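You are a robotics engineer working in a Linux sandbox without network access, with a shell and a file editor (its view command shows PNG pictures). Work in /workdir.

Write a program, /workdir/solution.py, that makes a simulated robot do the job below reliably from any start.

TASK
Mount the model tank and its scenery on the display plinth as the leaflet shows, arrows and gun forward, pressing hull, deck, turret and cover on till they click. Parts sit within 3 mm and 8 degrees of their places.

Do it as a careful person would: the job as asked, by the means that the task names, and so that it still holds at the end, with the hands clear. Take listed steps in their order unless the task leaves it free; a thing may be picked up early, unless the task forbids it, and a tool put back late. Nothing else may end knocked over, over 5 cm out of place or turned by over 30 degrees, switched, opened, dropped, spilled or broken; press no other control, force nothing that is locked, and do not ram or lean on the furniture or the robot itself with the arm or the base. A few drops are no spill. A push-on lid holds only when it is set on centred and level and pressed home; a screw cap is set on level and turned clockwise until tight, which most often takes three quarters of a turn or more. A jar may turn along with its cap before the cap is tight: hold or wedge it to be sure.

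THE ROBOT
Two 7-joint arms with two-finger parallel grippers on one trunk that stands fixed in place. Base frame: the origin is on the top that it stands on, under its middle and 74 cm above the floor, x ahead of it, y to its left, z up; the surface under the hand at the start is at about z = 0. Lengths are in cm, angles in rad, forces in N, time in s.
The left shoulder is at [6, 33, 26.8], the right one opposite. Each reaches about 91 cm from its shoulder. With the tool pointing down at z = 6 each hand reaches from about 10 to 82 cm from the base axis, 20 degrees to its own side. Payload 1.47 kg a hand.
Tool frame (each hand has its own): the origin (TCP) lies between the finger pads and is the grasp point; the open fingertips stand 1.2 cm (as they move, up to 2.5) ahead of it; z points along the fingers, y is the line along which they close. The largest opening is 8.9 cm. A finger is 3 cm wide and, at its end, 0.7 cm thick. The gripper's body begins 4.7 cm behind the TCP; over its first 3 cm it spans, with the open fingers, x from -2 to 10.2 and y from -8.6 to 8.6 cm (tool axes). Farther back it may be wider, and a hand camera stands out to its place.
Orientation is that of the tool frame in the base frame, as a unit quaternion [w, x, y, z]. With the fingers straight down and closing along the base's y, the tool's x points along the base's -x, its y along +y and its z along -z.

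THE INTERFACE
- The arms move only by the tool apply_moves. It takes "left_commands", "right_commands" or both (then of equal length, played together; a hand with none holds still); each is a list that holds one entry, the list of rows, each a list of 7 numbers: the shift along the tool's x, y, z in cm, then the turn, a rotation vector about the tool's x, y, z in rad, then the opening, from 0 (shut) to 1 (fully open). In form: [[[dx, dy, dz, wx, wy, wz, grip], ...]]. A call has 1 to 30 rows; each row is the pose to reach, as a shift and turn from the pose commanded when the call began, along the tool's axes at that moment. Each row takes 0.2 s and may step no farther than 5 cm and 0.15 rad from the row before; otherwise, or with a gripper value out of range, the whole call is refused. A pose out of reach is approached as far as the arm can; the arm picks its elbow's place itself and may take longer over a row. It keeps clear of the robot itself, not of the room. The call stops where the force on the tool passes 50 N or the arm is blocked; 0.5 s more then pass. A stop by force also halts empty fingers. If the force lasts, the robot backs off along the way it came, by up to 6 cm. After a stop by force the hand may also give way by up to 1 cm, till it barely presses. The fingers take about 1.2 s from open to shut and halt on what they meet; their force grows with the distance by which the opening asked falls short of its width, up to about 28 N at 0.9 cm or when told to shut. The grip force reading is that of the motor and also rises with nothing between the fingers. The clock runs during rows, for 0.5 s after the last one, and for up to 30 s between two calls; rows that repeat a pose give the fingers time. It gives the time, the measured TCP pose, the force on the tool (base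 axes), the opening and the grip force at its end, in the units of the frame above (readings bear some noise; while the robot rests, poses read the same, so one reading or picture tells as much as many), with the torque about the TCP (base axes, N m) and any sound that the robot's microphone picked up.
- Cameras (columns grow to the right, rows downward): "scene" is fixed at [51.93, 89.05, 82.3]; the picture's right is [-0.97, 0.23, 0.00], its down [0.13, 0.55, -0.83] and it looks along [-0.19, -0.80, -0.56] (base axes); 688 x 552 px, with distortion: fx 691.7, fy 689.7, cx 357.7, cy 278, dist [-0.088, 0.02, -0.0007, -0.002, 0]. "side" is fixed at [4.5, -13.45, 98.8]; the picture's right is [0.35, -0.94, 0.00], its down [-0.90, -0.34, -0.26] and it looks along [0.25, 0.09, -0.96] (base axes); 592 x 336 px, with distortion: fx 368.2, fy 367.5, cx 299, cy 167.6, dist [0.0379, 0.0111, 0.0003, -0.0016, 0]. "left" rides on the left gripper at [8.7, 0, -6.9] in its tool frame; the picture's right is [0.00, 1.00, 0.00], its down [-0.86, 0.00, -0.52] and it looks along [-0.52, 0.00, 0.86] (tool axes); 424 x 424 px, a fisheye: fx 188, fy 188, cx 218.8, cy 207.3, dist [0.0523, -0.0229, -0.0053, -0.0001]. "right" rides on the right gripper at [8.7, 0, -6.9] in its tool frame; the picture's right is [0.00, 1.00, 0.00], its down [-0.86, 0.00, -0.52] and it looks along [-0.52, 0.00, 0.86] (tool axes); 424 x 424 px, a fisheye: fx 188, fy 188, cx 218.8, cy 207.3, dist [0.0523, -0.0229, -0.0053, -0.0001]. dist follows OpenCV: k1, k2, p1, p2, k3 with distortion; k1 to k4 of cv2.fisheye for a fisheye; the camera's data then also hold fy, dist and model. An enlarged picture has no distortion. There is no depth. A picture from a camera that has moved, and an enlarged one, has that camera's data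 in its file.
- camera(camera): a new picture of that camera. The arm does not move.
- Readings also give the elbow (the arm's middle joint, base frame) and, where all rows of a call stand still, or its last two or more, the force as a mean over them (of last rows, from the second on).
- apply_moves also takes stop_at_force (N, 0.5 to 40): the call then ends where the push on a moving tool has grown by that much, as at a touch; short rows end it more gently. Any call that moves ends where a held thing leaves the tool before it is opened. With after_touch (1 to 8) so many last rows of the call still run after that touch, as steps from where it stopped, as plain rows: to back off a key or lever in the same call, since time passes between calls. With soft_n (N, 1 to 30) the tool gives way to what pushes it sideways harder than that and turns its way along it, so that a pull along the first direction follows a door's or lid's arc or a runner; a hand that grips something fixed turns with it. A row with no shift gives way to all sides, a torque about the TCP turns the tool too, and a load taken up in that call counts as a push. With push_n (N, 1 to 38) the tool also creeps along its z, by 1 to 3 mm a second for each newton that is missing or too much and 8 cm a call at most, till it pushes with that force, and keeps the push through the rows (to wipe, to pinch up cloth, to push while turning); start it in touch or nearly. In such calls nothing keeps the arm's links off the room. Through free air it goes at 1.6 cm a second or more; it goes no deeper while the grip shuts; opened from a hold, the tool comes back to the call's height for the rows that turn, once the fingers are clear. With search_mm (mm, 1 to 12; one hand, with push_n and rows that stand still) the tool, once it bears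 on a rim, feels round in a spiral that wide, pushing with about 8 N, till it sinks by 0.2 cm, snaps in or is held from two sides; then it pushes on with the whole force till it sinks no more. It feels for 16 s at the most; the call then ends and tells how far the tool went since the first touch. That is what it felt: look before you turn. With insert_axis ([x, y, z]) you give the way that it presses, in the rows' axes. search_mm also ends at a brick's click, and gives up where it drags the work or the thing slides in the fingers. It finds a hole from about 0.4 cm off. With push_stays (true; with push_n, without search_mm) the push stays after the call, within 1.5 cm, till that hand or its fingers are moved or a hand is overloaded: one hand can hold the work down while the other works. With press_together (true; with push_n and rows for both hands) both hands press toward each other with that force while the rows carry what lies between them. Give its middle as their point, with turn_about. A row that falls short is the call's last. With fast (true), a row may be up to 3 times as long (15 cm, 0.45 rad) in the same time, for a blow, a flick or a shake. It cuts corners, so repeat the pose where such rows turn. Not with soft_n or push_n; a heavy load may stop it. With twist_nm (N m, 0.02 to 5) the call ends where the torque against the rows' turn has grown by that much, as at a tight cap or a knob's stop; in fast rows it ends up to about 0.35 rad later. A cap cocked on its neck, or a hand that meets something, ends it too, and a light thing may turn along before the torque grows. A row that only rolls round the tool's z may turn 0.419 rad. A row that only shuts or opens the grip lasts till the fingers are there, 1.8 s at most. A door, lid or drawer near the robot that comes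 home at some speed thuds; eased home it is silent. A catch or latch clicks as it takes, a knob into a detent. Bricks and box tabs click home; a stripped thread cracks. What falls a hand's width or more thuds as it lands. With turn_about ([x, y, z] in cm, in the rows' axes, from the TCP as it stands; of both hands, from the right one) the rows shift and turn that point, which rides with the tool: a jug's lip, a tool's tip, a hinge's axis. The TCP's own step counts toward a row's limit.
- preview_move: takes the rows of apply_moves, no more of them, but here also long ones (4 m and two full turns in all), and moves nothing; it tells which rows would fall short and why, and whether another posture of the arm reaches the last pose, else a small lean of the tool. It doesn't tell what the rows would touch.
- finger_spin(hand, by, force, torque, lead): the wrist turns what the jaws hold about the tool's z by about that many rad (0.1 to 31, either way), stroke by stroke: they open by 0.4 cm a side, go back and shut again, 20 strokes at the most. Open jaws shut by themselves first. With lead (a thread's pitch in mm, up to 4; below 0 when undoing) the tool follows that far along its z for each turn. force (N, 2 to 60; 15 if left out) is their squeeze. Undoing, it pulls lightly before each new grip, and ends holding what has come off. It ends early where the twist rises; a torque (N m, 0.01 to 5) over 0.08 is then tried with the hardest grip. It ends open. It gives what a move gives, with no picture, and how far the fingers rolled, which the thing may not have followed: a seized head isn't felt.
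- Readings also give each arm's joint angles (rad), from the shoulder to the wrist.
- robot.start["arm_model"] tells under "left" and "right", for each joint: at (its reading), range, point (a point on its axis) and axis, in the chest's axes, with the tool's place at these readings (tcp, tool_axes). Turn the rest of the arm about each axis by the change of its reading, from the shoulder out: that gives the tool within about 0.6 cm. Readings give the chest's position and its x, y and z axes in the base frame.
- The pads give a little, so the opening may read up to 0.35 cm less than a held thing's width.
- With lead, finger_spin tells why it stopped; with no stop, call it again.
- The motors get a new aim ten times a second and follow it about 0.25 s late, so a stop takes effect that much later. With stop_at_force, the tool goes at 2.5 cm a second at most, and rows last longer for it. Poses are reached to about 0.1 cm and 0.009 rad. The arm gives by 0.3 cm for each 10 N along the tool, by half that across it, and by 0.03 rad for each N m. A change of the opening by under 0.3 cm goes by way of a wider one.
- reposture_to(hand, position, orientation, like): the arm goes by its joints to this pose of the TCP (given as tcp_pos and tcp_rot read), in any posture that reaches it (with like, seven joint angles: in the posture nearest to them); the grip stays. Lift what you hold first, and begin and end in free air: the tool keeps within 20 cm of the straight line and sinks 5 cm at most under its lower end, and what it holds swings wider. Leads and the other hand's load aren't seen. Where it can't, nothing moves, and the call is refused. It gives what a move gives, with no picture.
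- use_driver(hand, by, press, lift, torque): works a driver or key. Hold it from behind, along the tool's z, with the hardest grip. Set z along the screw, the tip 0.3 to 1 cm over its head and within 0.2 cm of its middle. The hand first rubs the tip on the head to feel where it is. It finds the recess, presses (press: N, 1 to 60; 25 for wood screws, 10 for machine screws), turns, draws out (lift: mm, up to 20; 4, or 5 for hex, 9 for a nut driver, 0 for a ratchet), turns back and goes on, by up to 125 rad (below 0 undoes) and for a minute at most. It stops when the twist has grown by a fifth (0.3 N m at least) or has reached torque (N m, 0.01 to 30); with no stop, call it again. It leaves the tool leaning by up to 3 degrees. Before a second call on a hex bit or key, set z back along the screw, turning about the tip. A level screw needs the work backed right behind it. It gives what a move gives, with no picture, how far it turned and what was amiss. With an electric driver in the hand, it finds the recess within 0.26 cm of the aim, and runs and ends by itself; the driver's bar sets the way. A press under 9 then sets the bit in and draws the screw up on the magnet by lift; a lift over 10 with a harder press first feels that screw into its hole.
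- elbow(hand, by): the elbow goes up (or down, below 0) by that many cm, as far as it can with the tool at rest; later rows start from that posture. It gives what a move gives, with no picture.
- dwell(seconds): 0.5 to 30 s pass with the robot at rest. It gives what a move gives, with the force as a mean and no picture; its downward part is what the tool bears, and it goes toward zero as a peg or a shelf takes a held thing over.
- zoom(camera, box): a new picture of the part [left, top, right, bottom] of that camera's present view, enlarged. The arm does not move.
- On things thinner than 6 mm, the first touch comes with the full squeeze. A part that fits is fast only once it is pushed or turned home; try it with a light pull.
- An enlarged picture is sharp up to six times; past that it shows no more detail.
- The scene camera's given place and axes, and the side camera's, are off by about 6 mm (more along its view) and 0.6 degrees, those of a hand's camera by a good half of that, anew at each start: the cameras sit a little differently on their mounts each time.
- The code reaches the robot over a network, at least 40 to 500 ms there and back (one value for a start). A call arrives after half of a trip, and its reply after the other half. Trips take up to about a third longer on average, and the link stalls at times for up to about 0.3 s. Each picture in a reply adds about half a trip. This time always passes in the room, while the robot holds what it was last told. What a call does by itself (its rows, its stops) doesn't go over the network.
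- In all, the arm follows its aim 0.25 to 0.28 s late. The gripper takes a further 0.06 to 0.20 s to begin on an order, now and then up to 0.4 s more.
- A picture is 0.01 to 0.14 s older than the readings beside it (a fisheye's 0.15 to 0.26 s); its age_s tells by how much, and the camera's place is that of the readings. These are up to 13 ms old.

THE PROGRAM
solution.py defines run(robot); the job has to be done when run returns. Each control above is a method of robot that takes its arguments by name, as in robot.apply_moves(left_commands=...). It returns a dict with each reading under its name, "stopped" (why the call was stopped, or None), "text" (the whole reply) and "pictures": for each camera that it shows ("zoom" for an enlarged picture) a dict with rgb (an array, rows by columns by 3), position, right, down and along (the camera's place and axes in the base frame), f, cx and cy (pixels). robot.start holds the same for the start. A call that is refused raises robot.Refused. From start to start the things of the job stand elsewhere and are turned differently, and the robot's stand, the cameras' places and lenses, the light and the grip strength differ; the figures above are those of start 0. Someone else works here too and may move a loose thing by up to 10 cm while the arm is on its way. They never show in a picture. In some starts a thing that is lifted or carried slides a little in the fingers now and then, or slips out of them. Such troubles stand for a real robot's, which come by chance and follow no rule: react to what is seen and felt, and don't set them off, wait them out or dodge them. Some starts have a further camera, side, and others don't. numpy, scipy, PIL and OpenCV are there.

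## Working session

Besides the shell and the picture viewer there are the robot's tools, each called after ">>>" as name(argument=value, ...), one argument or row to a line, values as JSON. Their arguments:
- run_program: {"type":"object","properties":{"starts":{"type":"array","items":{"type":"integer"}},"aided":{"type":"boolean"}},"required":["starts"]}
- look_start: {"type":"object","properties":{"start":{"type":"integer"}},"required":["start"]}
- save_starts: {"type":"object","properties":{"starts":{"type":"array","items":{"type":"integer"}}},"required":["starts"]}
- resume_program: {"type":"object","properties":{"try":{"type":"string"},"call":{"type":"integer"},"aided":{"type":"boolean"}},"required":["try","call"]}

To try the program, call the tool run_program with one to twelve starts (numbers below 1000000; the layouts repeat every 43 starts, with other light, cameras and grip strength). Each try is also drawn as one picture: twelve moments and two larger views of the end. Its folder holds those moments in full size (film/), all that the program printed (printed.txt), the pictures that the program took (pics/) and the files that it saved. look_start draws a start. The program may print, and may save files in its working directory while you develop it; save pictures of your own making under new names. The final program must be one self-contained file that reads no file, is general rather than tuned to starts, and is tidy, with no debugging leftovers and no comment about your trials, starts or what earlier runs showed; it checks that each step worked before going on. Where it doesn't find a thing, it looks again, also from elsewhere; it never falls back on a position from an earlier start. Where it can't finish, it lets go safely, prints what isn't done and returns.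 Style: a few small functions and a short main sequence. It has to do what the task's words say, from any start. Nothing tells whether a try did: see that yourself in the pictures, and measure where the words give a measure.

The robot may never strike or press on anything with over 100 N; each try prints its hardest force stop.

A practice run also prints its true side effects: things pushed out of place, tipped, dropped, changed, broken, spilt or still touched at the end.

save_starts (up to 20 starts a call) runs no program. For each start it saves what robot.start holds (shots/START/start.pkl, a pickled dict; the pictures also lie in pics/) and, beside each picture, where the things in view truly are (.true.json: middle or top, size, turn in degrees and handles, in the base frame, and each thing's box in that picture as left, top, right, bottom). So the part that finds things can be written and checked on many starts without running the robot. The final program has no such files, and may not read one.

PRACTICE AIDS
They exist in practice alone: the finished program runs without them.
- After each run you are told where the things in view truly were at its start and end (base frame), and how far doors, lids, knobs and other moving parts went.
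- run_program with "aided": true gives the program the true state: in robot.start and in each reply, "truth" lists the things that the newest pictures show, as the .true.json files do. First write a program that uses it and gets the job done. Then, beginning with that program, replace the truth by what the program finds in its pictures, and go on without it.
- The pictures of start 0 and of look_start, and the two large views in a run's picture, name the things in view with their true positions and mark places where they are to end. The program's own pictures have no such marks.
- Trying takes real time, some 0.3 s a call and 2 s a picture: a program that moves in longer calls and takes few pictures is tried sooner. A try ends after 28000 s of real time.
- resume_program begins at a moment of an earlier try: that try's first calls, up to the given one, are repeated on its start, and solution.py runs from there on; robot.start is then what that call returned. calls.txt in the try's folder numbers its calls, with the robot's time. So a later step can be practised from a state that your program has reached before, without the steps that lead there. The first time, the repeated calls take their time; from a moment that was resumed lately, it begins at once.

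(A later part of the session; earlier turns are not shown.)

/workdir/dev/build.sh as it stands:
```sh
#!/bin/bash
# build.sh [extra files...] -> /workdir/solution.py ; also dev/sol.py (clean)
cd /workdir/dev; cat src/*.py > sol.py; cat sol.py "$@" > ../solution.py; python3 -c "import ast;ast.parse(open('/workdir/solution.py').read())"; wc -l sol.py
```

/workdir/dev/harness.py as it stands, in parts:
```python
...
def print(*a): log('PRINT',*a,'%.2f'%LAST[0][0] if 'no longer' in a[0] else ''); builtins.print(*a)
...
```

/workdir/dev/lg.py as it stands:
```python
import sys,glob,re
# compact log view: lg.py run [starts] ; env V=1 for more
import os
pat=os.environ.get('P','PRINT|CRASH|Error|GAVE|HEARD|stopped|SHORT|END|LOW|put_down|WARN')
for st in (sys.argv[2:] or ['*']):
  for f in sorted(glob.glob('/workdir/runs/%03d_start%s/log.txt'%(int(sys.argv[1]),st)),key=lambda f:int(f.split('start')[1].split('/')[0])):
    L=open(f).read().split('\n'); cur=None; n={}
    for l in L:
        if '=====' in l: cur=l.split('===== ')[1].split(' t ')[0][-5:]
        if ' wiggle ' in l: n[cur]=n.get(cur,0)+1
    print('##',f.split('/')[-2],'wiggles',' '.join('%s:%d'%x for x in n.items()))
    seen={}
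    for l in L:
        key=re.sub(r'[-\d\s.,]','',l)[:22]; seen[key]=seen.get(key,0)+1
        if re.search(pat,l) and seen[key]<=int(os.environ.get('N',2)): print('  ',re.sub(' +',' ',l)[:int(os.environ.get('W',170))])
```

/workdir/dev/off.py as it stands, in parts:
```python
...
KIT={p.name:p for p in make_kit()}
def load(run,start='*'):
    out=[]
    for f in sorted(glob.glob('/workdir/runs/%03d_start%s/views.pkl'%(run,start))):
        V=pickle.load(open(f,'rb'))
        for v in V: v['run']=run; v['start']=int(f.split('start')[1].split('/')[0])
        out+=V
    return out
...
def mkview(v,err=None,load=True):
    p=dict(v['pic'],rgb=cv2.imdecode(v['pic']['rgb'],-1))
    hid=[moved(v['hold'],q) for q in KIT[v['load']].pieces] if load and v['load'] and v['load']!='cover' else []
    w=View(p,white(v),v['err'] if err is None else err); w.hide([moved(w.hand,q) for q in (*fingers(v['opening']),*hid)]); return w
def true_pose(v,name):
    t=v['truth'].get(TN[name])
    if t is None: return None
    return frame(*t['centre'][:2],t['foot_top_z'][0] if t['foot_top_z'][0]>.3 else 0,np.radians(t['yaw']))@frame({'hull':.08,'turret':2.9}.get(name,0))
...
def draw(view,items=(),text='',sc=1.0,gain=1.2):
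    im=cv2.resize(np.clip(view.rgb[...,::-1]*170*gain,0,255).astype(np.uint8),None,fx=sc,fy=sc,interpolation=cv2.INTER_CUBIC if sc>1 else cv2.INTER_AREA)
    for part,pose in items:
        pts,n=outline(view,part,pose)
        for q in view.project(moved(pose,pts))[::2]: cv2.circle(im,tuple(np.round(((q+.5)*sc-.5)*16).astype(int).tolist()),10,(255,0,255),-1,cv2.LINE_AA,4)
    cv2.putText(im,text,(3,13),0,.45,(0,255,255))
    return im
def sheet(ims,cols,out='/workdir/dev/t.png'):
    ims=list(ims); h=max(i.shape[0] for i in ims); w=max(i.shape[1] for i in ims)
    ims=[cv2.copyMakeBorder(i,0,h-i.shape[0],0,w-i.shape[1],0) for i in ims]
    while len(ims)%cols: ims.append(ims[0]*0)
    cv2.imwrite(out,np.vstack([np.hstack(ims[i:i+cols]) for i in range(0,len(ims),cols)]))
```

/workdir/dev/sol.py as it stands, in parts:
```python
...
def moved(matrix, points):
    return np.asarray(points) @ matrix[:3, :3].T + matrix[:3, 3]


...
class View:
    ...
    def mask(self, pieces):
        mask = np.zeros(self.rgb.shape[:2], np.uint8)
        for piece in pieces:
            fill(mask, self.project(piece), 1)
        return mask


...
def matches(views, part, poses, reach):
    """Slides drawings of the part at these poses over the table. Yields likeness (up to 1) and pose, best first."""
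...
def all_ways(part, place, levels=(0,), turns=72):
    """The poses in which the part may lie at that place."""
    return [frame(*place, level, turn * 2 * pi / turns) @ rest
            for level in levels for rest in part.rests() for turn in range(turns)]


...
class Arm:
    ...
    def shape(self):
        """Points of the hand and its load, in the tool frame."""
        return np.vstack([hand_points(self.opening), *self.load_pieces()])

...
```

```bash
cd /workdir/dev; P='PRINT|CRASH|CROSS|put_down|inspect cover|choose|SLID|WARN guard|FLIP|HEARD|picked' N=30 W=190 python3 lg.py 57 22 1 | cut -c1-190
```

```text
## 057_start22 wiggles cover:1
   [48] inspect cover [30. 23.] 0.81 ('err', [0.17, 0.02, 0.0, -1.0])
   [48] FLIP cover
   [62] choose 9 ('right', [29.71, 23.14, 5.56, 2.01, 0.79], [31.59, 21.26, 9.9, -0.79, -0.79], np.float64(1.4))
   [71] picked w 5.78 13.0 5.16
   [73] SLID cover [-0.06 -0.04 -0.04 84. ] hand tilt -0.68 z 17.4 tilt 84
   [74] SLID cover [0.02 0.07 0.02 6. ] hand tilt -0.79 z 17.4 tilt 90
   [78] put_down [ 31.76 25.19 9.9 -135. 90. 0. ] ([29.7, 23.2, 9.9], 135.0, 90, [0.0, 19.8])
   [80] choose 14 ('right', [29.63, 23.07, 18.62, 0.79, 0.0], [29.71, 23.14, 18.62, 2.36, 0.0], np.float64(0.5))
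   [80] CROSS cover 5.8
   [88] picked w 5.82 13.2 5.2
   [93] put_down [ 27.58 25.26 9.9 -45. 90. 0. ] ([29.5, 23.1, 9.9], -135.0, 90, [0.0, 19.8])
   [93] CROSSED cover
   [100] inspect cover [30. 17.] 0.86 ([29.58, 23.37, 0.0, 46.0], 'lying', ([29.5, 23.1, 9.9], -135.0, 90, [0.0, 19.8]))
   [102] choose 25 ('left', [31.36, 25.21, 9.9, 0.8, -0.79], [29.52, 23.3, 5.56, 0.79, 0.79], np.float64(1.1))
   [110] picked w 5.84 12.6 5.22
   [111] SLID cover [ 0.05 0.07 0.03 -89. ] hand tilt 0.79 z 13.0 tilt 1
   [115] put_down [29.52 23.3 0. 45. 0. 0. ] ([29.4, 23.4, 2.9], 45.0, 0, [0.0, 5.8])
   [124] inspect cover [30. 23.] 0.83 ('err', [0.12, -0.02, 0.0, 0.0])
   [124] FLIP cover
   [125] choose 9 ('right', [29.5, 23.47, 5.56, 0.79, 0.79], [31.38, 21.58, 9.9, -0.79, -0.79], np.float64(1.3))
   [129] WARN guard [-0. -0.01 2.09] 4 F [-0.3, -0.6, 1.7]
   [129] PRINT Setback: the fingers met something on their way down to the cover. 
   [138] inspect cover [39. 27.] 0.87 ('err', [-0.09, -0.03, 0.0, 0.0])
   [138] FLIP cover
   [156] choose 9 ('left', [39.16, 23.31, 5.56, 0.79, 0.79], [37.28, 21.43, 9.9, -2.36, -0.79], np.float64(3.0))
   [164] picked w 5.81 12.6 5.19
   [166] SLID cover [ 0.01 -0.01 0.02 84. ] hand tilt -0.68 z 17.2 tilt 84
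   [167] SLID cover [-0.01 -0.01 -0.02 6. ] hand tilt -0.79 z 17.2 tilt 90
   [171] put_down [ 41.21 21.26 9.9 135. 90. 0. ] ([39.1, 23.4, 9.9], 45.0, 90, [0.0, 19.8])
   [173] choose 25 None
   [174] choose 9 ('left', [39.09, 23.38, 18.62, -0.79, 0.0], [38.86, 20.34, 18.62, 0.79, 0.0], np.float64(2.1))
   [182] picked w 5.75 12.4 5.13
   [187] put_down [ 40.98 22.46 9.9 -135. 90. 0. ] ([38.8, 20.5, 9.9], 135.0, 90, [0.0, 19.8])
   [189] choose 25 ('left', [37.05, 18.53, 9.9, -2.36, -0.79], [38.93, 20.41, 5.56, -1.57, 0.79], np.float64(1.1))
   [198] picked w 5.8 13.3 5.18
   [203] put_down [ 38.93 20.41 0. -90. 0. 0. ] ([38.7, 20.5, 2.9], -90.0, 90, [0.0, 5.8])
   [211] inspect cover [38. 20.] 0.84 ([38.68, 20.61, 0.0, -0.0], 'lying', ([38.7, 20.5, 2.9], -90.0, 90, [0.0, 5.8]))
   [214] choose 9 ('left', [38.58, 20.61, 5.56, 1.57, 0.79], [36.7, 18.73, 9.9, -2.36, -0.79], np.float64(4.3))
   [225] picked w 5.78 12.9 5.16
   [231] put_down [ 40.63 18.56 9.9 135. 90. 0. ] ([38.5, 20.7, 9.9], 135.0, 90, [0.0, 19.8])
   [237] choose 25 None
   [239] choose 9 ('right', [38.51, 20.68, 18.62, -0.79, 0.0], [29.71, 23.14, 18.62, 2.36, 0.0], np.float64(1.0))
   [248] picked w 5.8 13.0 5.18
   [254] put_down [ 27.58 25.26 9.9 -45. 90. 0. ] ([29.7, 23.2, 9.9], -45.0, 90, [0.0, 19.8])
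   [258] choose 25 ('left', [31.52, 21.33, 9.9, -0.79, -0.79], [29.63, 23.21, 5.56, 0.79, 0.79], np.float64(1.0))
   [266] picked w 5.82 13.1 5.2
   [267] SLID cover [ -0.07 -0. -0.04 -90. ] hand tilt 0.79 z 12.9 tilt 0
   [271] put_down [29.63 23.21 0. 45. 0. -0. ] ([29.6, 23.3, 2.9], -135.0, 0, [0.0, 5.8])
   [283] inspect cover [30. 23.] 0.84 ('err', [-0.13, 0.01, 0.0, 180.0])
   [284] choose 9 ('right', [29.71, 23.39, 5.12, 0.79, 0.0], [27.29, -3.04, 6.12, 1.64, 0.0], np.float64(0.1))
   [295] picked w 5.8 12.8 5.18
   [311] PRINT All parts are mounted. 
## 057_start1 wiggles cover:1
   [49] inspect cover [29. 21.] 0.76 ('err', [-0.19, 0.25, 0.0, 2.0])
   [49] FLIP cover
   [64] choose 9 ('right', [29.21, 20.98, 5.56, 2.53, 0.79], [29.21, 18.33, 9.9, -1.57, -0.79], np.float64(2.1))
   [73] picked w 5.79 20.7 5.17
   [74] SLID cover [ 0.03 -0.04 -0.04 70. ] hand tilt -0.44 z 17.3 tilt 70
   [75] SLID cover [ 0.03 -0.02 0.01 20. ] hand tilt -0.79 z 17.3 tilt 90
   [79] put_down [29.21 18.08 9.9 90. 90. 0. ] ([29.1, 21.0, 9.9], 90.0, 90, [0.0, 19.8])
   [81] choose 14 ('right', [29.21, 21.08, 18.62, 1.57, -0.0], [29.95, 9.47, 18.62, 0.0, -0.0], np.float64(0.5))
   [81] CROSS cover 5.8
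   [90] picked w 5.81 20.9 5.19
   [95] put_down [26.95 9.47 9.9 -0. 90. 0. ] ([29.8, 9.7, 9.9], 0.0, 90, [0.0, 19.8])
   [95] CROSSED cover
   [102] inspect cover [27. 20.] 0.59 LOW ([29.42, 14.56, 0.0, -165.0], 'lying', ([29.8, 9.7, 9.9], 0.0, 90, [0.0, 19.8]))
   [106] inspect cover [27. 8.] 0.82 ([29.67, 9.76, 0.0, 180.0], 'lying', ([29.8, 9.7, 9.9], 0.0, 90, [0.0, 19.8]))
   [108] choose 25 ('left', [27.11, 9.76, 9.9, 3.14, -0.79], [29.77, 9.76, 5.56, -0.0, 0.79], np.float64(1.1))
   [117] picked w 5.8 20.4 5.18
   [118] SLID cover [ 0.07 0.07 -0. -87. ] hand tilt 0.73 z 17.3 tilt 3
   [119] SLID cover [-0.08 -0.03 -0.06 -3. ] hand tilt 0.79 z 13.0 tilt 0
   [123] put_down [29.77 9.76 0. -0. 0. -0. ] ([29.7, 9.6, 2.9], 0.0, 0, [0.0, 5.8])
   [131] inspect cover [30. 10.] 0.87 ('err', [0.05, 0.15, 0.0, 0.0])
   [131] FLIP cover
   [148] choose 9 ('left', [29.75, 9.75, 5.56, -0.0, 0.79], [27.09, 9.75, 9.9, 3.14, -0.79], np.float64(1.3))
   [156] PRINT Setback: the cover slipped out of the fingers. 
   [165] inspect cover [30. 10.] 0.85 ('err', [0.1, 0.13, 0.0, -1.0])
   [165] FLIP cover
   [166] choose 9 ('right', [29.5, 9.93, 5.56, 3.14, 0.79], [29.5, 7.27, 9.9, -1.57, -0.79], np.float64(1.6))
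   [175] picked w 5.78 20.2 5.16
   [176] SLID cover [-0.03 -0.04 -0.04 60. ] hand tilt -0.26 z 17.4 tilt 60
   [177] PRINT Setback: the cover slipped out of the fingers. 
   [186] inspect cover [21. 9.] 0.87 ('err', [0.06, -0.15, 0.0, 0.0])
   [186] FLIP cover
   [186] choose 9 None
   [187] choose 9 ('right', [20.75, 9.05, 5.72, -0.09, 0.0], [29.95, 9.47, 5.72, 0.79, 0.0], np.float64(1.7))
   [196] picked w 5.81 20.8 5.19
   [201] put_down [ 29.95 9.47 5.8 -135. 0. -180. ] ([30.0, 9.5, 2.9], -135.0, 0, [0.0, 5.8])
   [209] inspect cover [30. 10.] 0.84 ('err', [-0.29, 0.0, 0.0, 180.0])
   [210] choose 9 ('right', [30.21, 9.7, 5.12, 0.79, 0.0], [15.16, -11.08, 6.12, 2.71, 0.0], np.float64(0.2))
   [221] PRINT Setback: the cover slipped out of the fingers. 
   [230] inspect cover [30. 9.] 0.80 ('err', [-0.25, 0.04, 0.0, -179.0])
   [232] choose 9 ('left', [30.41, 9.45, 5.12, 0.79, 0.0], [15.16, -11.08, 6.12, -0.43, 0.0], np.float64(1.1))
   [243] PRINT Setback: the cover slipped out of the fingers. 
   [252] inspect cover [30. 8.] 0.82 ('err', [-0.23, -0.09, 0.0, 179.0])
   [255] choose 9 ('left', [30.5, 8.33, 5.12, -2.36, 0.0], [15.16, -11.08, 6.12, -0.43, 0.0], np.float64(1.1))
   [266] picked w 5.78 20.3 5.16
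   [270] SLID cover [-0.09 0.24 0.09 0. ] hand tilt 0.00 z 12.5 tilt 0
   [282] PRINT All parts are mounted. 
```

```bash
cd /workdir/dev; P='PRINT|CRASH|CROSS|WARN guard|DROP' N=30 W=100 python3 lg.py 57 2 9 3 4 5 6 | sed 's/PRINT Setback: the//; s/out of the fingers//' | tr '\n' ' ' | sed 's/##/\n##/g; s/  */ /g'
```

```text
## 057_start2 wiggles [80] CROSS cover 5.8 [93] CROSSED cover [253] PRINT All parts are mounted. 
## 057_start9 wiggles [79] CROSS cover 5.8 [92] CROSSED cover [211] cover slipped . [245] PRINT All parts are mounted. 
## 057_start3 wiggles wall:1 plate:1 drums:1 [75] DROP wall 4 [76] wall slipped . [124] DROP name plate 2 [125] name plate slipped . [175] DROP drums 3 [176] drums slipped . [227] DROP tree 2 [228] tree slipped . [243] CROSS tree 4.28 [259] CROSSED tree [315] PRINT All parts are mounted. 
## 057_start4 wiggles wall:1 plate:1 drums:1 tree:1 [75] DROP wall 4 [76] wall slipped . [93] WARN guard [0.03 0.07 0.07] 3 F [0.8, -0.7, 0.9] [98] wall slipped . [170] DROP name plate 3 [171] name plate slipped . [221] DROP drums 2 [222] drums slipped . [251] drums slipped . [330] DROP tree 4 [331] tree slipped . [364] CROSS tree 4.28 [380] CROSSED tree [439] PRINT All parts are mounted. 
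## 057_start5 wiggles wall:1 plate:1 drums:1 [76] DROP wall 3 [77] wall slipped . [161] name plate did not turn up in any view. [213] DROP name plate 4 [214] name plate slipped . [227] CROSS name plate 1.91 [243] CROSSED name plate [351] DROP drums 3 [352] drums slipped . [411] DROP tree 2 [412] tree slipped . [429] CROSS tree 4.28 [445] CROSSED tree [501] PRINT All parts are mounted. 
## 057_start6 wiggles wall:1 plate:1 drums:1 [82] DROP wall 3 [83] wall slipped . [131] DROP name plate 2 [132] name plate slipped . [183] DROP drums 4 [184] drums slipped . [235] DROP tree 2 [236] tree slipped . [251] CROSS tree 4.28 [267] CROSSED tree [325] PRINT All parts are mounted. 
```

```bash
cd /workdir/dev; grep -n "name plate" ../runs/057_start5/log.txt | cut -c1-200 | head -20; grep -n "wall" ../runs/057_start4/log.txt | cut -c1-200 | sed -n 4,22p;  grep -n "drums" ../runs/057_start4/log.txt | cut -c1-200 | sed -n 4,18p
```

```text
3:[21] inspect name plate [ 28. -29.] 0.77 LOW ('err', [-0.35, -0.04, 0.0, 1.0])
33:[125] ===== name plate t 286.1
34:[133] inspect name plate [ 28. -29.] 0.71 LOW ('err', [-0.18, 0.03, 0.0, 1.0])
35:[137] inspect name plate [ 56. -29.] 0.40 LOW ('err', [-0.33, -29.44, 0.0, -9.0])
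36:[143] inspect name plate [ 28. -28.] 0.69 LOW ('err', [-0.2, -0.05, 0.0, 1.0])
37:[147] inspect name plate [28. -8.] 0.25 LOW ('err', [18.02, -3.65, 0.0, -64.0])
38:[151] inspect name plate [33. -4.] 0.11 LOW ('err', [22.79, -4.77, 0.0, -54.0])
39:[159] inspect name plate [58. -0.] 0.58 LOW ('err', [26.82, -32.6, 0.0, 1.0])
40:[161] PRINT Setback: the name plate did not turn up in any view. 
41:[168] inspect name plate [ 28. -29.] 0.78 LOW ('err', [-0.19, 0.03, 0.0, 1.0])
42:[172] inspect name plate [27. -9.] 0.26 LOW ('err', [17.59, 0.95, 0.0, -9.0])
43:[178] inspect name plate [ 28. -31.] 0.71 LOW ('err', [-0.32, 0.04, 0.0, 1.0])
44:[184] inspect name plate [ 58. -16.] 0.58 LOW ('err', [9.61, -30.98, 0.0, -9.0])
45:[188] inspect name plate [ 24. -13.] 0.37 LOW ('err', [14.26, 4.44, 0.0, 36.0])
46:[192] inspect name plate [58.  1.] 0.60 LOW ('err', [26.61, -32.67, 0.0, 6.0])
49:[203] measure name plate 0.92 fit moved 0.03 ('err', [-0.19, -0.02, 0.0, -0.31])
50:[206] measure name plate 0.91 fit moved 0.02 ('err', [-0.2, -0.02, 0.0, -0.34])
51:[210] MOVED name plate [27.5, -28.8, 1.0] 94.0 -> [27.6, -28.8, 1.9] 94.0 0
53:[213] DROP name plate 4
54:[214] PRINT Setback: the name plate slipped out of the fingers. 
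14:[67] measure wall 0.85 fit moved 0.07 ('err', [-0.07, -0.03, 0.0, -179.73])
15:[71] MOVED miniature brick wall [25.2, 6.0, 1.2] -27.0 -> [25.2, 6.1, 2.1] -27.0 0
17:[75] DROP wall 4
18:[76] PRINT Setback: the wall slipped out of the fingers. 
19:[85] inspect wall [27.  3.] 0.92  ('err', [-0.08, -0.08, 0.0, 1.0])
21:[89] measure wall 0.86 fit moved 0.08 ('err', [-0.14, -0.02, 0.0, -0.26])
22:[92] measure wall 0.85 fit moved 0.02 ('err', [-0.18, -0.08, 0.0, -0.25])
24:[96] MOVED miniature brick wall [27.2, 3.3, 1.2] 19.0 -> [27.1, 3.3, 1.9] 19.0 0
26:[98] PRINT Setback: the wall slipped out of the fingers. 
27:[107] inspect wall [30. -1.] 0.82 LOW ('err', [-0.03, -0.02, 0.0, 0.32])
29:[111] measure wall 0.77 fit moved 0.00 ('err', [-0.03, -0.02, 0.0, 0.32])
30:[117] MOVED miniature brick wall [29.9, -1.4, 2.5] 94.0 -> [29.9, -1.4, 3.3] 94.0 0
34:[132] inspect wall [35. -2.] 0.90  ('err', [0.0, -0.04, 0.0, 0.0])
36:[136] measure wall 0.89 fit moved 0.10 ('err', [-0.1, -0.04, 0.0, 0.17])
37:[139] measure wall 0.86 fit moved 0.10 ('err', [-0.13, -0.05, 0.0, 0.25])
38:[143] MOVED miniature brick wall [35.7, -2.2, 1.2] 0.0 -> [35.7, -2.2, 2.0] 0.0 0
45:[157] DONE wall ('off', [-0.1, 0.01, 0.0, 180.0], 'tilt', 0)
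71:[214] measure drums 0.93 fit moved 0.02 ('err', [0.08, 0.08, 0.0, -0.31])
72:[218] MOVED miniature oil drums [37.9, 1.6, 0.9] 146.0 -> [37.9, 1.6, 1.7] 146.0 0
74:[221] DROP drums 2
75:[222] PRINT Setback: the drums slipped out of the fingers. 
76:[231] inspect drums [37. -0.] 0.96  ('err', [-0.05, -0.03, 0.0, 1.0])
81:[242] measure drums 0.96 fit moved 0.03 ('err', [0.05, 0.0, 0.0, 0.01])
82:[245] measure drums 0.92 fit moved 0.03 ('err', [0.08, 0.01, 0.0, 0.33])
83:[249] MOVED miniature oil drums [37.2, 0.2, 0.9] 154.0 -> [37.3, 0.3, 1.9] 154.0 0
86:[251] PRINT Setback: the drums slipped out of the fingers. 
87:[260] inspect drums [ 28. -16.] 0.98  ('err', [0.01, -0.07, 0.25, -179.7])
89:[264] measure drums 0.96 fit moved 0.00 ('err', [0.08, -0.01, 0.25, -179.7])
90:[270] MOVED miniature oil drums [28.1, -16.6, 2.2] -85.0 -> [28.0, -16.6, 2.9] -85.0 1
94:[285] inspect drums [ 39. -19.] 0.97  ('err', [-0.0, 0.06, 0.0, 180.0])
99:[296] measure drums 0.96 fit moved 0.04 ('err', [0.07, 0.02, 0.0, -179.87])
100:[299] measure drums 0.93 fit moved 0.03 ('err', [0.11, 0.04, 0.0, -179.83])
```

```bash
cd /workdir/dev; cat > np1.py <<'E'
from off import *
V=[v for v in load(57,5) if v['call'] in (19,21,131,133,141,143,166,168,203)]
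p=KIT['name plate']; ims=[]
for v in V:
    w=mkview(v); T=true_pose(v,'name plate'); l,P=next(matches([w],p,all_ways(p,T[:2,3]),(2,2)))
    print(v['call'],w.eye,'%.2f'%l, np.median(w.rgb[w.mask([moved(P,q) for q in p.pieces])>0],axis=0)/np.median(w.rgb,axis=(0,1)))
    ims.append(draw(w,text='%d %.2f'%(v['call'],l),sc=300/w.rgb.shape[0]))
sheet(ims,5)
E
python3 np1.py; for r in 051 052 055 057; do grep -h "inspect" ../runs/${r}_*/log.txt | grep "'err', \[-\?0\.[0-9]*, -\?0\.[0-9]*, 0.0" | grep LOW | cut -c1-90; done
```

```text
19 [ 27.12 -30.87  33.92] 0.61 [1.804 1.619 0.971]
21 [ 27.01 -15.62  33.76] 0.94 [0.86  0.676 0.284]
131 [ 27.03 -36.83  33.97] 0.47 [1.754 1.669 1.259]
133 [ 26.9  -13.12  33.97] 0.94 [0.835 0.654 0.267]
141 [ 27.02 -12.5   34.05] 0.93 [0.838 0.66  0.271]
143 [ 26.97 -36.39  33.95] 0.47 [1.705 1.671 1.253]
166 [ 27.03 -15.91  33.96] 0.94 [0.87  0.69  0.291]
168 [ 27.03 -30.8   33.8 ] 0.62 [1.797 1.623 0.957]
203 [ 26.7  -20.34  16.99] 0.92 [0.714 0.549 0.211]
[37] inspect name plate [ 25. -43.] 0.66 LOW ('err', [-0.39, 0.06, 0.0, -1.0])
[17] inspect name plate [ 24. -53.] 0.80 LOW ('err', [-0.48, 0.32, 0.0, 179.0])
[20] inspect name plate [ 27. -29.] 0.63 LOW ('err', [-0.22, 0.53, 0.0, 1.0])
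[32] inspect name plate [27. -6.] 0.73 LOW ('err', [0.11, 0.37, 0.0, -1.0])
[28] inspect name plate [ 29. -20.] 0.76 LOW ('err', [-0.22, 0.65, 0.0, 1.0])
[107] inspect wall [30. -1.] 0.82 LOW ('err', [-0.03, -0.02, 0.0, 0.32])
[21] inspect name plate [ 28. -29.] 0.77 LOW ('err', [-0.35, -0.04, 0.0, 1.0])
[133] inspect name plate [ 28. -29.] 0.71 LOW ('err', [-0.18, 0.03, 0.0, 1.0])
[143] inspect name plate [ 28. -28.] 0.69 LOW ('err', [-0.2, -0.05, 0.0, 1.0])
[168] inspect name plate [ 28. -29.] 0.78 LOW ('err', [-0.19, 0.03, 0.0, 1.0])
[178] inspect name plate [ 28. -31.] 0.71 LOW ('err', [-0.32, 0.04, 0.0, 1.0])
[41] inspect wall [31.  8.] 0.78 LOW ('err', [-0.21, 0.32, 0.0, -2.0])
[24] inspect name plate [ 23. -17.] 0.80 LOW ('err', [0.51, -0.36, 0.0, 178.0])
```

View /workdir/dev/t.png

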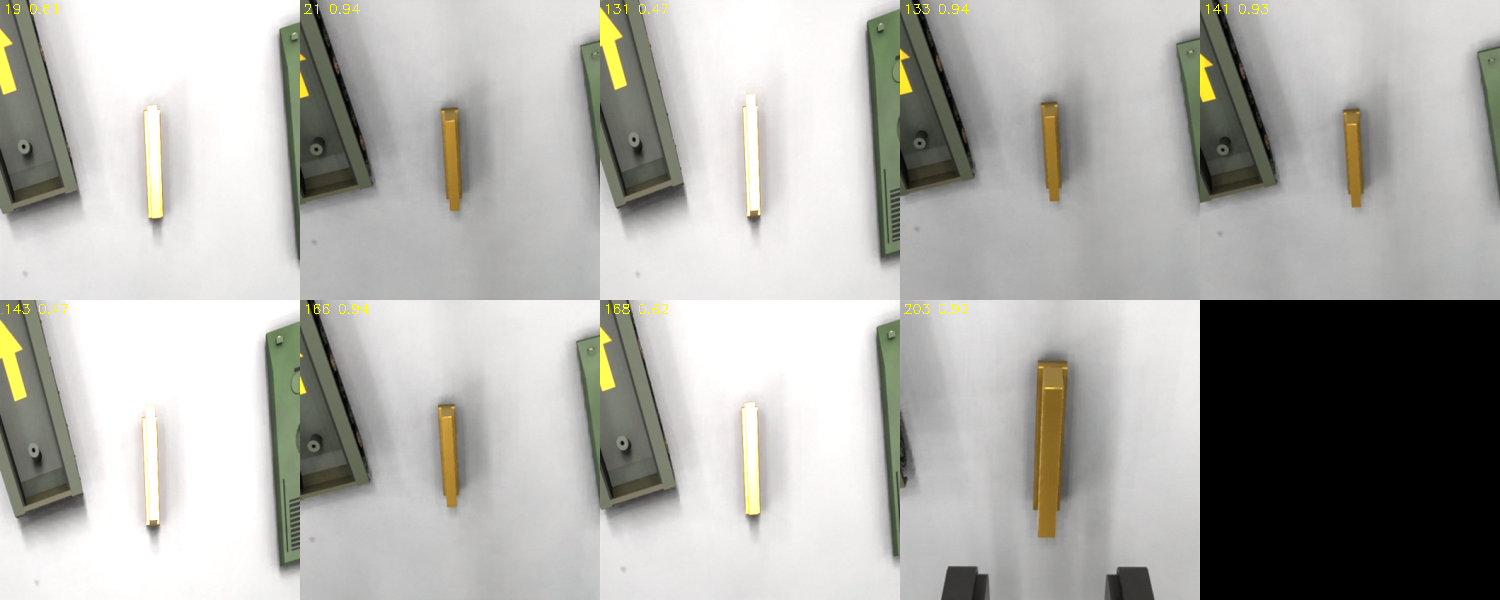

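```bash
cd /workdir/dev; ./build.sh; rm -rf src_058; cp -r src src_058; md5sum ../solution.py; awk 'length>130' sol.py
```

```text
1294 sol.py
c61cc086c51c96017dd6722aa336bc16  ../solution.py
                   *(gap(moved(inv(there), spots), solid) for other, there in self.others(part).items() for solid in other.solids))
```

>>> run_program(
  starts=[1013,1014,1015,1016,1017,1018,1019,1020,1021,1022,1023,1024],
)

```text
start 1013: the program ran to its end; ended at 638 s after 307 calls; force stops 0; side effects: none; picture: runs/058_start1013/film.png
truly, at the start (base frame, cm): display plinth middle [24.5, -22.4, 1.2], turned -91.0 degrees; miniature brick wall middle [34.5, -18.7, 1.2], turned -164.0 degrees; name plate middle [37.2, -6.9, 1.0], turned -59.0 degrees; miniature fir tree middle [32.3, -12.1, 2.1], turned 15.0 degrees; miniature oil drums middle [14.1, 20.9, 0.9], turned 62.0 degrees; tracked lower hull middle [0.2, -17.2, 0.9], turned 148.0 degrees; model deck middle [12.3, -21.7, 0.5], turned -85.0 degrees; model turret middle [43.1, -33.2, 0.7], turned 35.0 degrees; clear display cover middle [27.8, 13.7, 2.9], turned 87.0 degrees; toy tank carton middle [57.0, 29.1, 15.0], turned -92.0 degrees; display case leaflet middle [54.0, -5.5, 13.3], turned -89.0 degrees; toy tank carton middle [57.0, 29.5, 5.0], turned -89.0 degrees
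truly, at the end (base frame, cm): display plinth middle [24.5, -22.7, 1.2], turned -91.0 degrees; miniature brick wall middle [26.3, -15.6, 2.5], turned -91.0 degrees; name plate middle [22.8, -15.8, 2.3], turned -91.0 degrees; miniature fir tree middle [25.7, -30.8, 3.4], turned -43.0 degrees; miniature oil drums middle [23.1, -30.7, 2.2], turned -91.0 degrees; tracked lower hull middle [24.5, -23.5, 2.7], turned -91.0 degrees; model deck middle [24.5, -23.5, 3.8], turned -90.0 degrees; model turret middle [24.5, -20.5, 4.6], turned -91.0 degrees; clear display cover middle [24.5, -22.7, 3.9], turned 89.0 degrees; toy tank carton middle [57.0, 29.1, 15.0], turned -92.0 degrees; toy tank leaflet middle [53.9, 65.5, 13.3], turned -90.0 degrees
Setback: the left arm fell short.
All parts are mounted.

start 1014: the program ran to its end; ended at 745 s after 315 calls; force stops 0; side effects: none; picture: runs/058_start1014/film.png
truly, at the start (base frame, cm): display plinth middle [15.1, -17.3, 1.2], turned 7.0 degrees; miniature brick wall middle [24.5, -26.6, 1.2], turned 10.0 degrees; name plate middle [48.0, -11.0, 1.0], turned -144.0 degrees; miniature fir tree middle [32.2, -7.3, 2.1], turned 132.0 degrees; miniature oil drums middle [39.9, -14.9, 0.9], turned 174.0 degrees; tracked lower hull middle [20.8, -39.7, 0.9], turned -136.0 degrees; model deck middle [43.9, -23.9, 0.5], turned -38.0 degrees; model turret middle [39.4, -36.2, 0.7], turned 68.0 degrees; clear display cover middle [35.5, 2.8, 2.9], turned -172.0 degrees; display case leaflet middle [63.5, -15.1, 13.3], turned -90.0 degrees; toy tank carton middle [67.0, 19.1, 15.0], turned -92.0 degrees; toy tank carton middle [67.0, 19.5, 5.0], turned -89.0 degrees
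truly, at the end (base frame, cm): display plinth middle [15.3, -17.3, 1.2], turned 8.0 degrees; miniature brick wall middle [8.0, -16.6, 2.5], turned 8.0 degrees; name plate middle [8.8, -20.0, 2.3], turned 8.0 degrees; miniature fir tree middle [23.2, -14.9, 3.4], turned -161.0 degrees; miniature oil drums middle [23.4, -17.5, 2.2], turned 8.0 degrees; tracked lower hull middle [16.2, -17.2, 2.7], turned 8.0 degrees; model deck middle [16.1, -17.2, 3.8], turned 8.0 degrees; model turret middle [13.1, -17.6, 4.6], turned 7.0 degrees; clear display cover middle [15.3, -17.3, 3.9], turned -172.0 degrees; toy tank leaflet middle [63.9, 55.5, 13.3], turned -90.0 degrees
All parts are mounted.

start 1015: the program ran to its end; ended at 694 s after 350 calls; force stops 0; side effects: none; picture: runs/058_start1015/film.png
truly, at the start (base frame, cm): display plinth middle [30.4, -12.3, 1.2], turned -90.0 degrees; miniature brick wall middle [23.4, -20.9, 1.2], turned 121.0 degrees; name plate middle [10.7, -22.0, 1.0], turned 85.0 degrees; miniature fir tree middle [38.4, -18.2, 2.1], turned 138.0 degrees; miniature oil drums middle [31.8, 2.8, 0.9], turned 178.0 degrees; tracked lower hull middle [31.2, -30.1, 0.9], turned 70.0 degrees; model deck middle [16.6, -10.8, 0.5], turned 159.0 degrees; model turret middle [46.1, -15.7, 0.7], turned -109.0 degrees; clear display cover middle [29.7, 22.0, 2.9], turned -175.0 degrees; display case leaflet middle [62.3, -5.5, 13.3], turned -89.0 degrees; toy tank carton middle [67.0, 29.1, 15.0], turned -92.0 degrees
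truly, at the end (base frame, cm): display plinth middle [30.4, -12.3, 1.2], turned -91.0 degrees; miniature brick wall middle [32.2, -5.1, 2.5], turned 89.0 degrees; name plate middle [28.7, -5.3, 2.3], turned 89.0 degrees; miniature fir tree middle [31.6, -20.4, 3.4], turned 145.0 degrees; miniature oil drums middle [29.0, -20.2, 2.2], turned -91.0 degrees; tracked lower hull middle [30.4, -13.1, 2.7], turned -91.0 degrees; model deck middle [30.4, -13.1, 3.8], turned -91.0 degrees; model turret middle [30.4, -10.0, 4.6], turned -91.0 degrees; clear display cover middle [30.4, -12.3, 3.9], turned -91.0 degrees; toy tank carton middle [67.0, 29.1, 15.0], turned -92.0 degrees; commander figure middle [45.0, 46.0, 1.7], turned -90.0 degrees
Setback: the drums slipped out of the fingers.
Setback: the drums slipped out of the fingers.
Setback: the hull slipped out of the fingers.
All parts are mounted.

start 1016: the program ran to its end; ended at 565 s after 283 calls; force stops 0; side effects: none; picture: runs/058_start1016/film.png
truly, at the start (base frame, cm): display plinth middle [34.9, -33.0, 1.2], turned 22.0 degrees; miniature brick wall middle [43.0, -50.9, 1.2], turned -111.0 degrees; name plate middle [9.9, -61.3, 1.0], turned 27.0 degrees; miniature fir tree middle [44.2, -15.4, 2.1], turned -152.0 degrees; miniature oil drums middle [37.6, -45.6, 0.9], turned 11.0 degrees; tracked lower hull middle [48.5, -59.3, 0.9], turned 178.0 degrees; model deck middle [18.1, -48.0, 0.5], turned 89.0 degrees; model turret middle [33.8, -63.6, 0.7], turned -47.0 degrees; clear display cover middle [31.0, -14.8, 2.9], turned -152.0 degrees; toy tank carton middle [67.0, -0.9, 15.0], turned -92.0 degrees; toy tank carton middle [67.0, -0.5, 5.0], turned -89.0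 degrees; commander figure middle [45.0, 16.0, 1.7], turned -90.0 degrees; turret roof middle [36.5, 15.1, 0.8], turned -84.0 degrees; toy turret middle [27.0, 15.1, 1.0], turned -95.0 degrees; display case leaflet middle [64.9, -36.9, 13.3], turned -90.0 degrees
truly, at the end (base frame, cm): display plinth middle [34.9, -33.5, 1.2], turned 22.0 degrees; miniature brick wall middle [27.6, -34.6, 2.5], turned 22.0 degrees; name plate middle [29.1, -37.7, 2.3], turned -158.0 degrees; miniature fir tree middle [41.9, -29.2, 3.4], turned 1.0 degrees; miniature oil drums middle [42.8, -31.7, 2.2], turned 22.0 degrees; tracked lower hull middle [35.6, -33.2, 2.7], turned 22.0 degrees; model deck middle [35.6, -33.2, 3.8], turned 22.0 degrees; model turret middle [32.8, -34.3, 4.6], turned 22.0 degrees; clear display cover middle [34.9, -33.5, 3.9], turned -158.0 degrees; toy tank leaflet middle [63.9, 35.5, 13.3], turned -90.0 degrees
All parts are mounted.

start 1017: the program ran to its end; ended at 657 s after 342 calls; force stops 0; side effects: none; picture: runs/058_start1017/film.png
truly, at the start (base frame, cm): display plinth middle [26.3, -7.4, 1.2], turned 20.0 degrees; miniature brick wall middle [39.0, 4.6, 1.2], turned -65.0 degrees; name plate middle [12.1, -12.7, 1.0], turned 101.0 degrees; miniature fir tree middle [45.9, -5.0, 2.1], turned -69.0 degrees; miniature oil drums middle [27.3, 4.5, 0.9], turned 159.0 degrees; tracked lower hull middle [20.6, -31.7, 0.9], turned -88.0 degrees; model deck middle [27.6, -32.3, 0.5], turned -78.0 degrees; model turret middle [45.0, -25.9, 0.7], turned 66.0 degrees; clear display cover middle [36.4, 18.7, 2.9], turned 84.0 degrees; display case leaflet middle [63.6, -9.6, 13.3], turned -90.0 degrees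; toy tank carton middle [67.0, 29.1, 15.0], turned -92.0 degrees; toy tank carton middle [67.0, 29.5, 5.0], turned -89.0 degrees
truly, at the end (base frame, cm): display plinth middle [26.2, -7.6, 1.2], turned 20.0 degrees; miniature brick wall middle [18.9, -8.5, 2.5], turned -160.0 degrees; name plate middle [20.4, -11.6, 2.3], turned 20.0 degrees; miniature fir tree middle [33.4, -3.6, 3.4], turned -101.0 degrees; miniature oil drums middle [34.2, -6.0, 2.2], turned -160.0 degrees; tracked lower hull middle [27.0, -7.3, 2.7], turned 20.0 degrees; model deck middle [27.0, -7.3, 3.8], turned 21.0 degrees; model turret middle [24.1, -8.4, 4.6], turned 20.0 degrees; clear display cover middle [26.2, -7.6, 3.9], turned 20.0 degrees; toy tank carton middle [67.0, 29.1, 15.0], turned -92.0 degrees; commander figure middle [45.0, 46.0, 1.7], turned -90.0 degrees
All parts are mounted.

start 1018: the program ran to its end; ended at 748 s after 313 calls; force stops 0; side effects: none; picture: runs/058_start1018/film.png
truly, at the start (base frame, cm): display plinth middle [30.6, -10.9, 1.2], turned -90.0 degrees; miniature brick wall middle [22.5, -1.7, 1.2], turned 95.0 degrees; name plate middle [46.1, 11.1, 1.0], turned 117.0 degrees; miniature fir tree middle [17.2, -22.2, 2.1], turned -71.0 degrees; miniature oil drums middle [46.5, -22.1, 0.9], turned -34.0 degrees; tracked lower hull middle [25.4, -30.7, 0.9], turned 130.0 degrees; model deck middle [35.2, -32.9, 0.5], turned -107.0 degrees; model turret middle [41.2, -17.3, 0.7], turned 86.0 degrees; clear display cover middle [27.3, 12.6, 2.9], turned 169.0 degrees; display case leaflet middle [64.5, -16.9, 13.3], turned -91.0 degrees; toy tank carton middle [67.0, 29.1, 15.0], turned -92.0 degrees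; toy tank carton middle [67.0, 29.5, 5.0], turned -89.0 degrees
truly, at the end (base frame, cm): display plinth middle [31.0, -10.8, 1.2], turned -88.0 degrees; miniature brick wall middle [32.5, -3.5, 2.5], turned 92.0 degrees; name plate middle [29.1, -3.9, 2.3], turned 92.0 degrees; miniature fir tree middle [32.5, -18.8, 3.4], turned -101.0 degrees; miniature oil drums middle [29.9, -18.8, 2.2], turned -89.0 degrees; tracked lower hull middle [31.0, -11.6, 2.7], turned -88.0 degrees; model deck middle [31.0, -11.6, 3.8], turned -88.0 degrees; model turret middle [30.9, -8.5, 4.6], turned -88.0 degrees; clear display cover middle [31.0, -10.8, 3.9], turned -88.0 degrees; toy tank carton middle [67.0, 29.1, 15.0], turned -92.0 degrees; commander figure middle [45.0, 46.0, 1.7], turned -90.0 degrees
Setback: the cover did not show at the expected place.
All parts are mounted.

start 1019: the program ran to its end; ended at 886 s after 397 calls; force stops 0; side effects: none; picture: runs/058_start1019/film.png
truly, at the start (base frame, cm): display plinth middle [12.8, -16.0, 1.2], turned -93.0 degrees; miniature brick wall middle [33.4, -25.5, 1.2], turned -61.0 degrees; name plate middle [41.8, -33.4, 1.0], turned -149.0 degrees; miniature fir tree middle [19.6, -17.0, 2.1], turned 144.0 degrees; miniature oil drums middle [46.5, -25.3, 0.9], turned -42.0 degrees; tracked lower hull middle [27.5, -37.6, 0.9], turned -10.0 degrees; model deck middle [16.1, -35.3, 0.5], turned -99.0 degrees; model turret middle [26.7, -45.1, 0.7], turned 4.0 degrees; clear display cover middle [32.3, 13.9, 2.9], turned -145.0 degrees; display case leaflet middle [59.3, -17.9, 13.3], turned -91.0 degrees; toy tank carton middle [62.0, 19.1, 15.0], turned -92.0 degrees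; toy tank carton middle [62.0, 19.5, 5.0], turned -89.0 degrees
truly, at the end (base frame, cm): display plinth middle [12.9, -15.9, 1.2], turned -94.0 degrees; miniature brick wall middle [15.0, -8.8, 2.5], turned 86.0 degrees; name plate middle [11.5, -8.9, 2.3], turned -94.0 degrees; miniature fir tree middle [13.6, -24.1, 3.4], turned 161.0 degrees; miniature oil drums middle [11.0, -23.8, 2.2], turned -94.0 degrees; tracked lower hull middle [12.8, -16.7, 2.7], turned -94.0 degrees; model deck middle [12.8, -16.7, 3.8], turned -94.0 degrees; model turret middle [13.0, -13.6, 4.6], turned -94.0 degrees; clear display cover middle [12.9, -15.9, 3.9], turned -94.0 degrees; toy tank leaflet middle [58.9, 55.5, 13.3], turned -90.0 degrees
All parts are mounted.

start 1020: the program ran to its end; ended at 563 s after 261 calls; force stops 0; side effects: none; picture: runs/058_start1020/film.png
truly, at the start (base frame, cm): display plinth middle [32.0, -0.3, 1.2], turned 167.0 degrees; miniature brick wall middle [30.0, -21.2, 1.2], turned 16.0 degrees; name plate middle [38.4, -10.1, 1.0], turned -41.0 degrees; miniature fir tree middle [46.0, 8.4, 2.1], turned -25.0 degrees; miniature oil drums middle [49.0, -10.7, 0.9], turned 123.0 degrees; tracked lower hull middle [21.3, -31.5, 0.9], turned 5.0 degrees; model deck middle [22.2, -10.6, 0.5], turned 173.0 degrees; model turret middle [38.2, -21.8, 0.7], turned -61.0 degrees; clear display cover middle [28.5, 18.3, 2.9], turned 155.0 degrees; toy tank carton middle [67.0, 29.1, 15.0], turned -92.0 degrees; display case leaflet middle [63.0, -4.9, 13.3], turned -90.0 degrees; toy tank carton middle [67.0, 29.5, 5.0], turned -89.0 degrees; commander figure middle [45.0, 46.0, 1.7], turned -90.0 degrees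; turret roof middle [36.6, 45.1, 0.8], turned -84.0 degrees; toy turret middle [27.0, 45.1, 1.0], turned -95.0 degrees
truly, at the end (base frame, cm): display plinth middle [32.4, -0.1, 1.2], turned 166.0 degrees; miniature brick wall middle [38.9, -3.5, 2.5], turned -14.0 degrees; name plate middle [39.5, -0.1, 2.3], turned -14.0 degrees; miniature fir tree middle [24.2, 0.6, 3.4], turned -116.0 degrees; miniature oil drums middle [25.0, 3.0, 2.2], turned -14.0 degrees; tracked lower hull middle [31.6, 0.1, 2.7], turned 166.0 degrees; model deck middle [31.6, 0.1, 3.8], turned 166.0 degrees; model turret middle [34.6, -0.7, 4.6], turned 166.0 degrees; clear display cover middle [32.4, -0.1, 3.9], turned -14.0 degrees; toy tank carton middle [67.0, 29.1, 15.0], turned -92.0 degrees; commander figure middle [45.0, 46.0, 1.7], turned -90.0 degrees
All parts are mounted.

start 1021: the program ran to its end; ended at 674 s after 302 calls; force stops 0; side effects: none; picture: runs/058_start1021/film.png
truly, at the start (base frame, cm): display plinth middle [37.7, -16.8, 1.2], turned -94.0 degrees; miniature brick wall middle [24.9, 3.5, 1.2], turned 64.0 degrees; name plate middle [47.4, -0.2, 1.0], turned 128.0 degrees; miniature fir tree middle [19.9, -7.5, 2.1], turned 132.0 degrees; miniature oil drums middle [28.3, -7.8, 0.9], turned 74.0 degrees; tracked lower hull middle [34.0, -34.1, 0.9], turned -167.0 degrees; model deck middle [11.7, -19.6, 0.5], turned 46.0 degrees; model turret middle [56.4, -37.4, 0.7], turned 146.0 degrees; clear display cover middle [35.4, 17.6, 2.9], turned 163.0 degrees; toy tank carton middle [67.0, 29.1, 15.0], turned -92.0 degrees; display case leaflet middle [64.7, -9.8, 13.3], turned -90.0 degrees
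truly, at the end (base frame, cm): display plinth middle [38.0, -16.5, 1.2], turned -92.0 degrees; miniature brick wall middle [40.0, -9.4, 2.5], turned 88.0 degrees; name plate middle [36.5, -9.6, 2.3], turned 88.0 degrees; miniature fir tree middle [39.0, -24.7, 3.4], turned 100.0 degrees; miniature oil drums middle [36.4, -24.5, 2.2], turned 88.0 degrees; tracked lower hull middle [38.0, -17.3, 2.7], turned -92.0 degrees; model deck middle [38.0, -17.3, 3.8], turned -92.0 degrees; model turret middle [38.2, -14.3, 4.6], turned -93.0 degrees; clear display cover middle [38.0, -16.5, 3.9], turned -92.0 degrees; toy tank carton middle [67.0, 29.1, 15.0], turned -92.0 degrees; commander figure middle [45.0, 46.0, 1.7], turned -90.0 degrees
Setback: the deck slipped out of the fingers.
All parts are mounted.

start 1022: the program ran to its end; ended at 578 s after 287 calls; force stops 0; side effects: none; picture: runs/058_start1022/film.png
truly, at the start (base frame, cm): display plinth middle [21.9, -2.0, 1.2], turned 177.0 degrees; miniature brick wall middle [39.2, 4.1, 1.2], turned -151.0 degrees; name plate middle [15.0, -25.4, 1.0], turned 66.0 degrees; miniature fir tree middle [32.8, -18.8, 2.1], turned -78.0 degrees; miniature oil drums middle [22.3, 18.6, 0.9], turned 36.0 degrees; tracked lower hull middle [18.7, -15.5, 0.9], turned 85.0 degrees; model deck middle [35.0, -13.0, 0.5], turned -175.0 degrees; model turret middle [44.2, -33.6, 0.7], turned -100.0 degrees; clear display cover middle [30.7, 12.2, 2.9], turned -2.0 degrees; display case leaflet middle [59.5, -11.0, 13.3], turned -92.0 degrees; toy tank carton middle [67.0, 29.1, 15.0], turned -92.0 degrees; toy tank carton middle [67.0, 29.5, 5.0], turned -89.0 degrees
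truly, at the end (base frame, cm): display plinth middle [21.9, -2.3, 1.2], turned 177.0 degrees; miniature brick wall middle [29.0, -4.3, 2.5], turned 177.0 degrees; name plate middle [28.9, -0.8, 2.3], turned -3.0 degrees; miniature fir tree middle [13.8, -3.2, 3.4], turned -66.0 degrees; miniature oil drums middle [14.0, -0.6, 2.2], turned -3.0 degrees; tracked lower hull middle [21.1, -2.2, 2.7], turned 177.0 degrees; model deck middle [21.1, -2.2, 3.8], turned 177.0 degrees; model turret middle [24.2, -2.4, 4.6], turned 177.0 degrees; clear display cover middle [21.9, -2.3, 3.9], turned -3.0 degrees; toy tank carton middle [67.0, 29.1, 15.0], turned -92.0 degrees; commander figure middle [45.0, 46.0, 1.7], turned -90.0 degrees
Setback: the hull slipped out of the fingers.
All parts are mounted.

start 1023: the program ran to its end; ended at 701 s after 324 calls; force stops 0; side effects: none; picture: runs/058_start1023/film.png
truly, at the start (base frame, cm): display plinth middle [28.6, -2.8, 1.2], turned 14.0 degrees; miniature brick wall middle [43.4, -27.2, 1.2], turned 48.0 degrees; name plate middle [31.5, -15.7, 1.0], turned -38.0 degrees; miniature fir tree middle [46.9, 17.8, 2.1], turned 150.0 degrees; miniature oil drums middle [42.0, -10.2, 0.9], turned -154.0 degrees; tracked lower hull middle [21.1, -30.8, 0.9], turned 110.0 degrees; model deck middle [29.8, -26.7, 0.5], turned -91.0 degrees; model turret middle [17.5, -17.1, 0.7], turned -58.0 degrees; clear display cover middle [39.2, 10.0, 2.9], turned -5.0 degrees; display case leaflet middle [64.4, -6.6, 13.3], turned -91.0 degrees; toy tank carton middle [67.0, 29.1, 15.0], turned -92.0 degrees
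truly, at the end (base frame, cm): display plinth middle [29.0, -2.7, 1.2], turned 15.0 degrees; miniature brick wall middle [21.6, -3.0, 2.5], turned 15.0 degrees; name plate middle [22.8, -6.2, 2.3], turned 15.0 degrees; miniature fir tree middle [36.5, 0.7, 3.4], turned 155.0 degrees; miniature oil drums middle [37.1, -1.8, 2.2], turned 15.0 degrees; tracked lower hull middle [29.8, -2.5, 2.7], turned 16.0 degrees; model deck middle [29.8, -2.5, 3.8], turned 15.0 degrees; model turret middle [26.8, -3.3, 4.6], turned 15.0 degrees; clear display cover middle [29.0, -2.7, 3.9], turned 15.0 degrees; toy tank carton middle [67.0, 29.1, 15.0], turned -92.0 degrees; commander figure middle [45.0, 46.0, 1.7], turned -90.0 degrees
Setback: the deck did not show at the expected place.
All parts are mounted.

start 1024: the program ran to its end; ended at 615 s after 269 calls; force stops 0; side effects: none; picture: runs/058_start1024/film.png
truly, at the start (base frame, cm): display plinth middle [20.7, -25.8, 1.2], turned -63.0 degrees; miniature brick wall middle [41.8, -28.7, 1.2], turned -161.0 degrees; name plate middle [46.1, -48.1, 1.0], turned 100.0 degrees; miniature fir tree middle [49.2, -17.8, 2.1], turned -51.0 degrees; miniature oil drums middle [33.3, -30.2, 0.9], turned -153.0 degrees; tracked lower hull middle [17.3, -45.8, 0.9], turned 108.0 degrees; model deck middle [31.2, -49.9, 0.5], turned 77.0 degrees; model turret middle [13.5, -55.3, 0.7], turned 2.0 degrees; clear display cover middle [33.6, -6.9, 2.9], turned -92.0 degrees; toy tank carton middle [67.0, 9.1, 15.0], turned -92.0 degrees; display case leaflet middle [63.9, -27.5, 13.3], turned -90.0 degrees; toy tank carton middle [67.0, 9.5, 5.0], turned -89.0 degrees; commander figure middle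 [45.0, 26.0, 1.7], turned -90.0 degrees; turret roof middle [36.5, 25.1, 0.8], turned -84.0 degrees; toy turret middle [27.0, 25.1, 1.0], turned -95.0 degrees
truly, at the end (base frame, cm): display plinth middle [20.8, -26.3, 1.2], turned -63.0 degrees; miniature brick wall middle [19.0, -19.1, 2.5], turned 117.0 degrees; name plate middle [16.1, -21.0, 2.3], turned -63.0 degrees; miniature fir tree middle [25.7, -32.9, 3.4], turned 52.0 degrees; miniature oil drums middle [23.3, -34.0, 2.2], turned 117.0 degrees; tracked lower hull middle [21.2, -27.0, 2.7], turned -63.0 degrees; model deck middle [21.2, -27.0, 3.8], turned -63.0 degrees; model turret middle [19.8, -24.3, 4.6], turned -64.0 degrees; clear display cover middle [20.8, -26.3, 3.9], turned 117.0 degrees; toy tank leaflet middle [63.9, 45.5, 13.3], turned -90.0 degrees
All parts are mounted.
```

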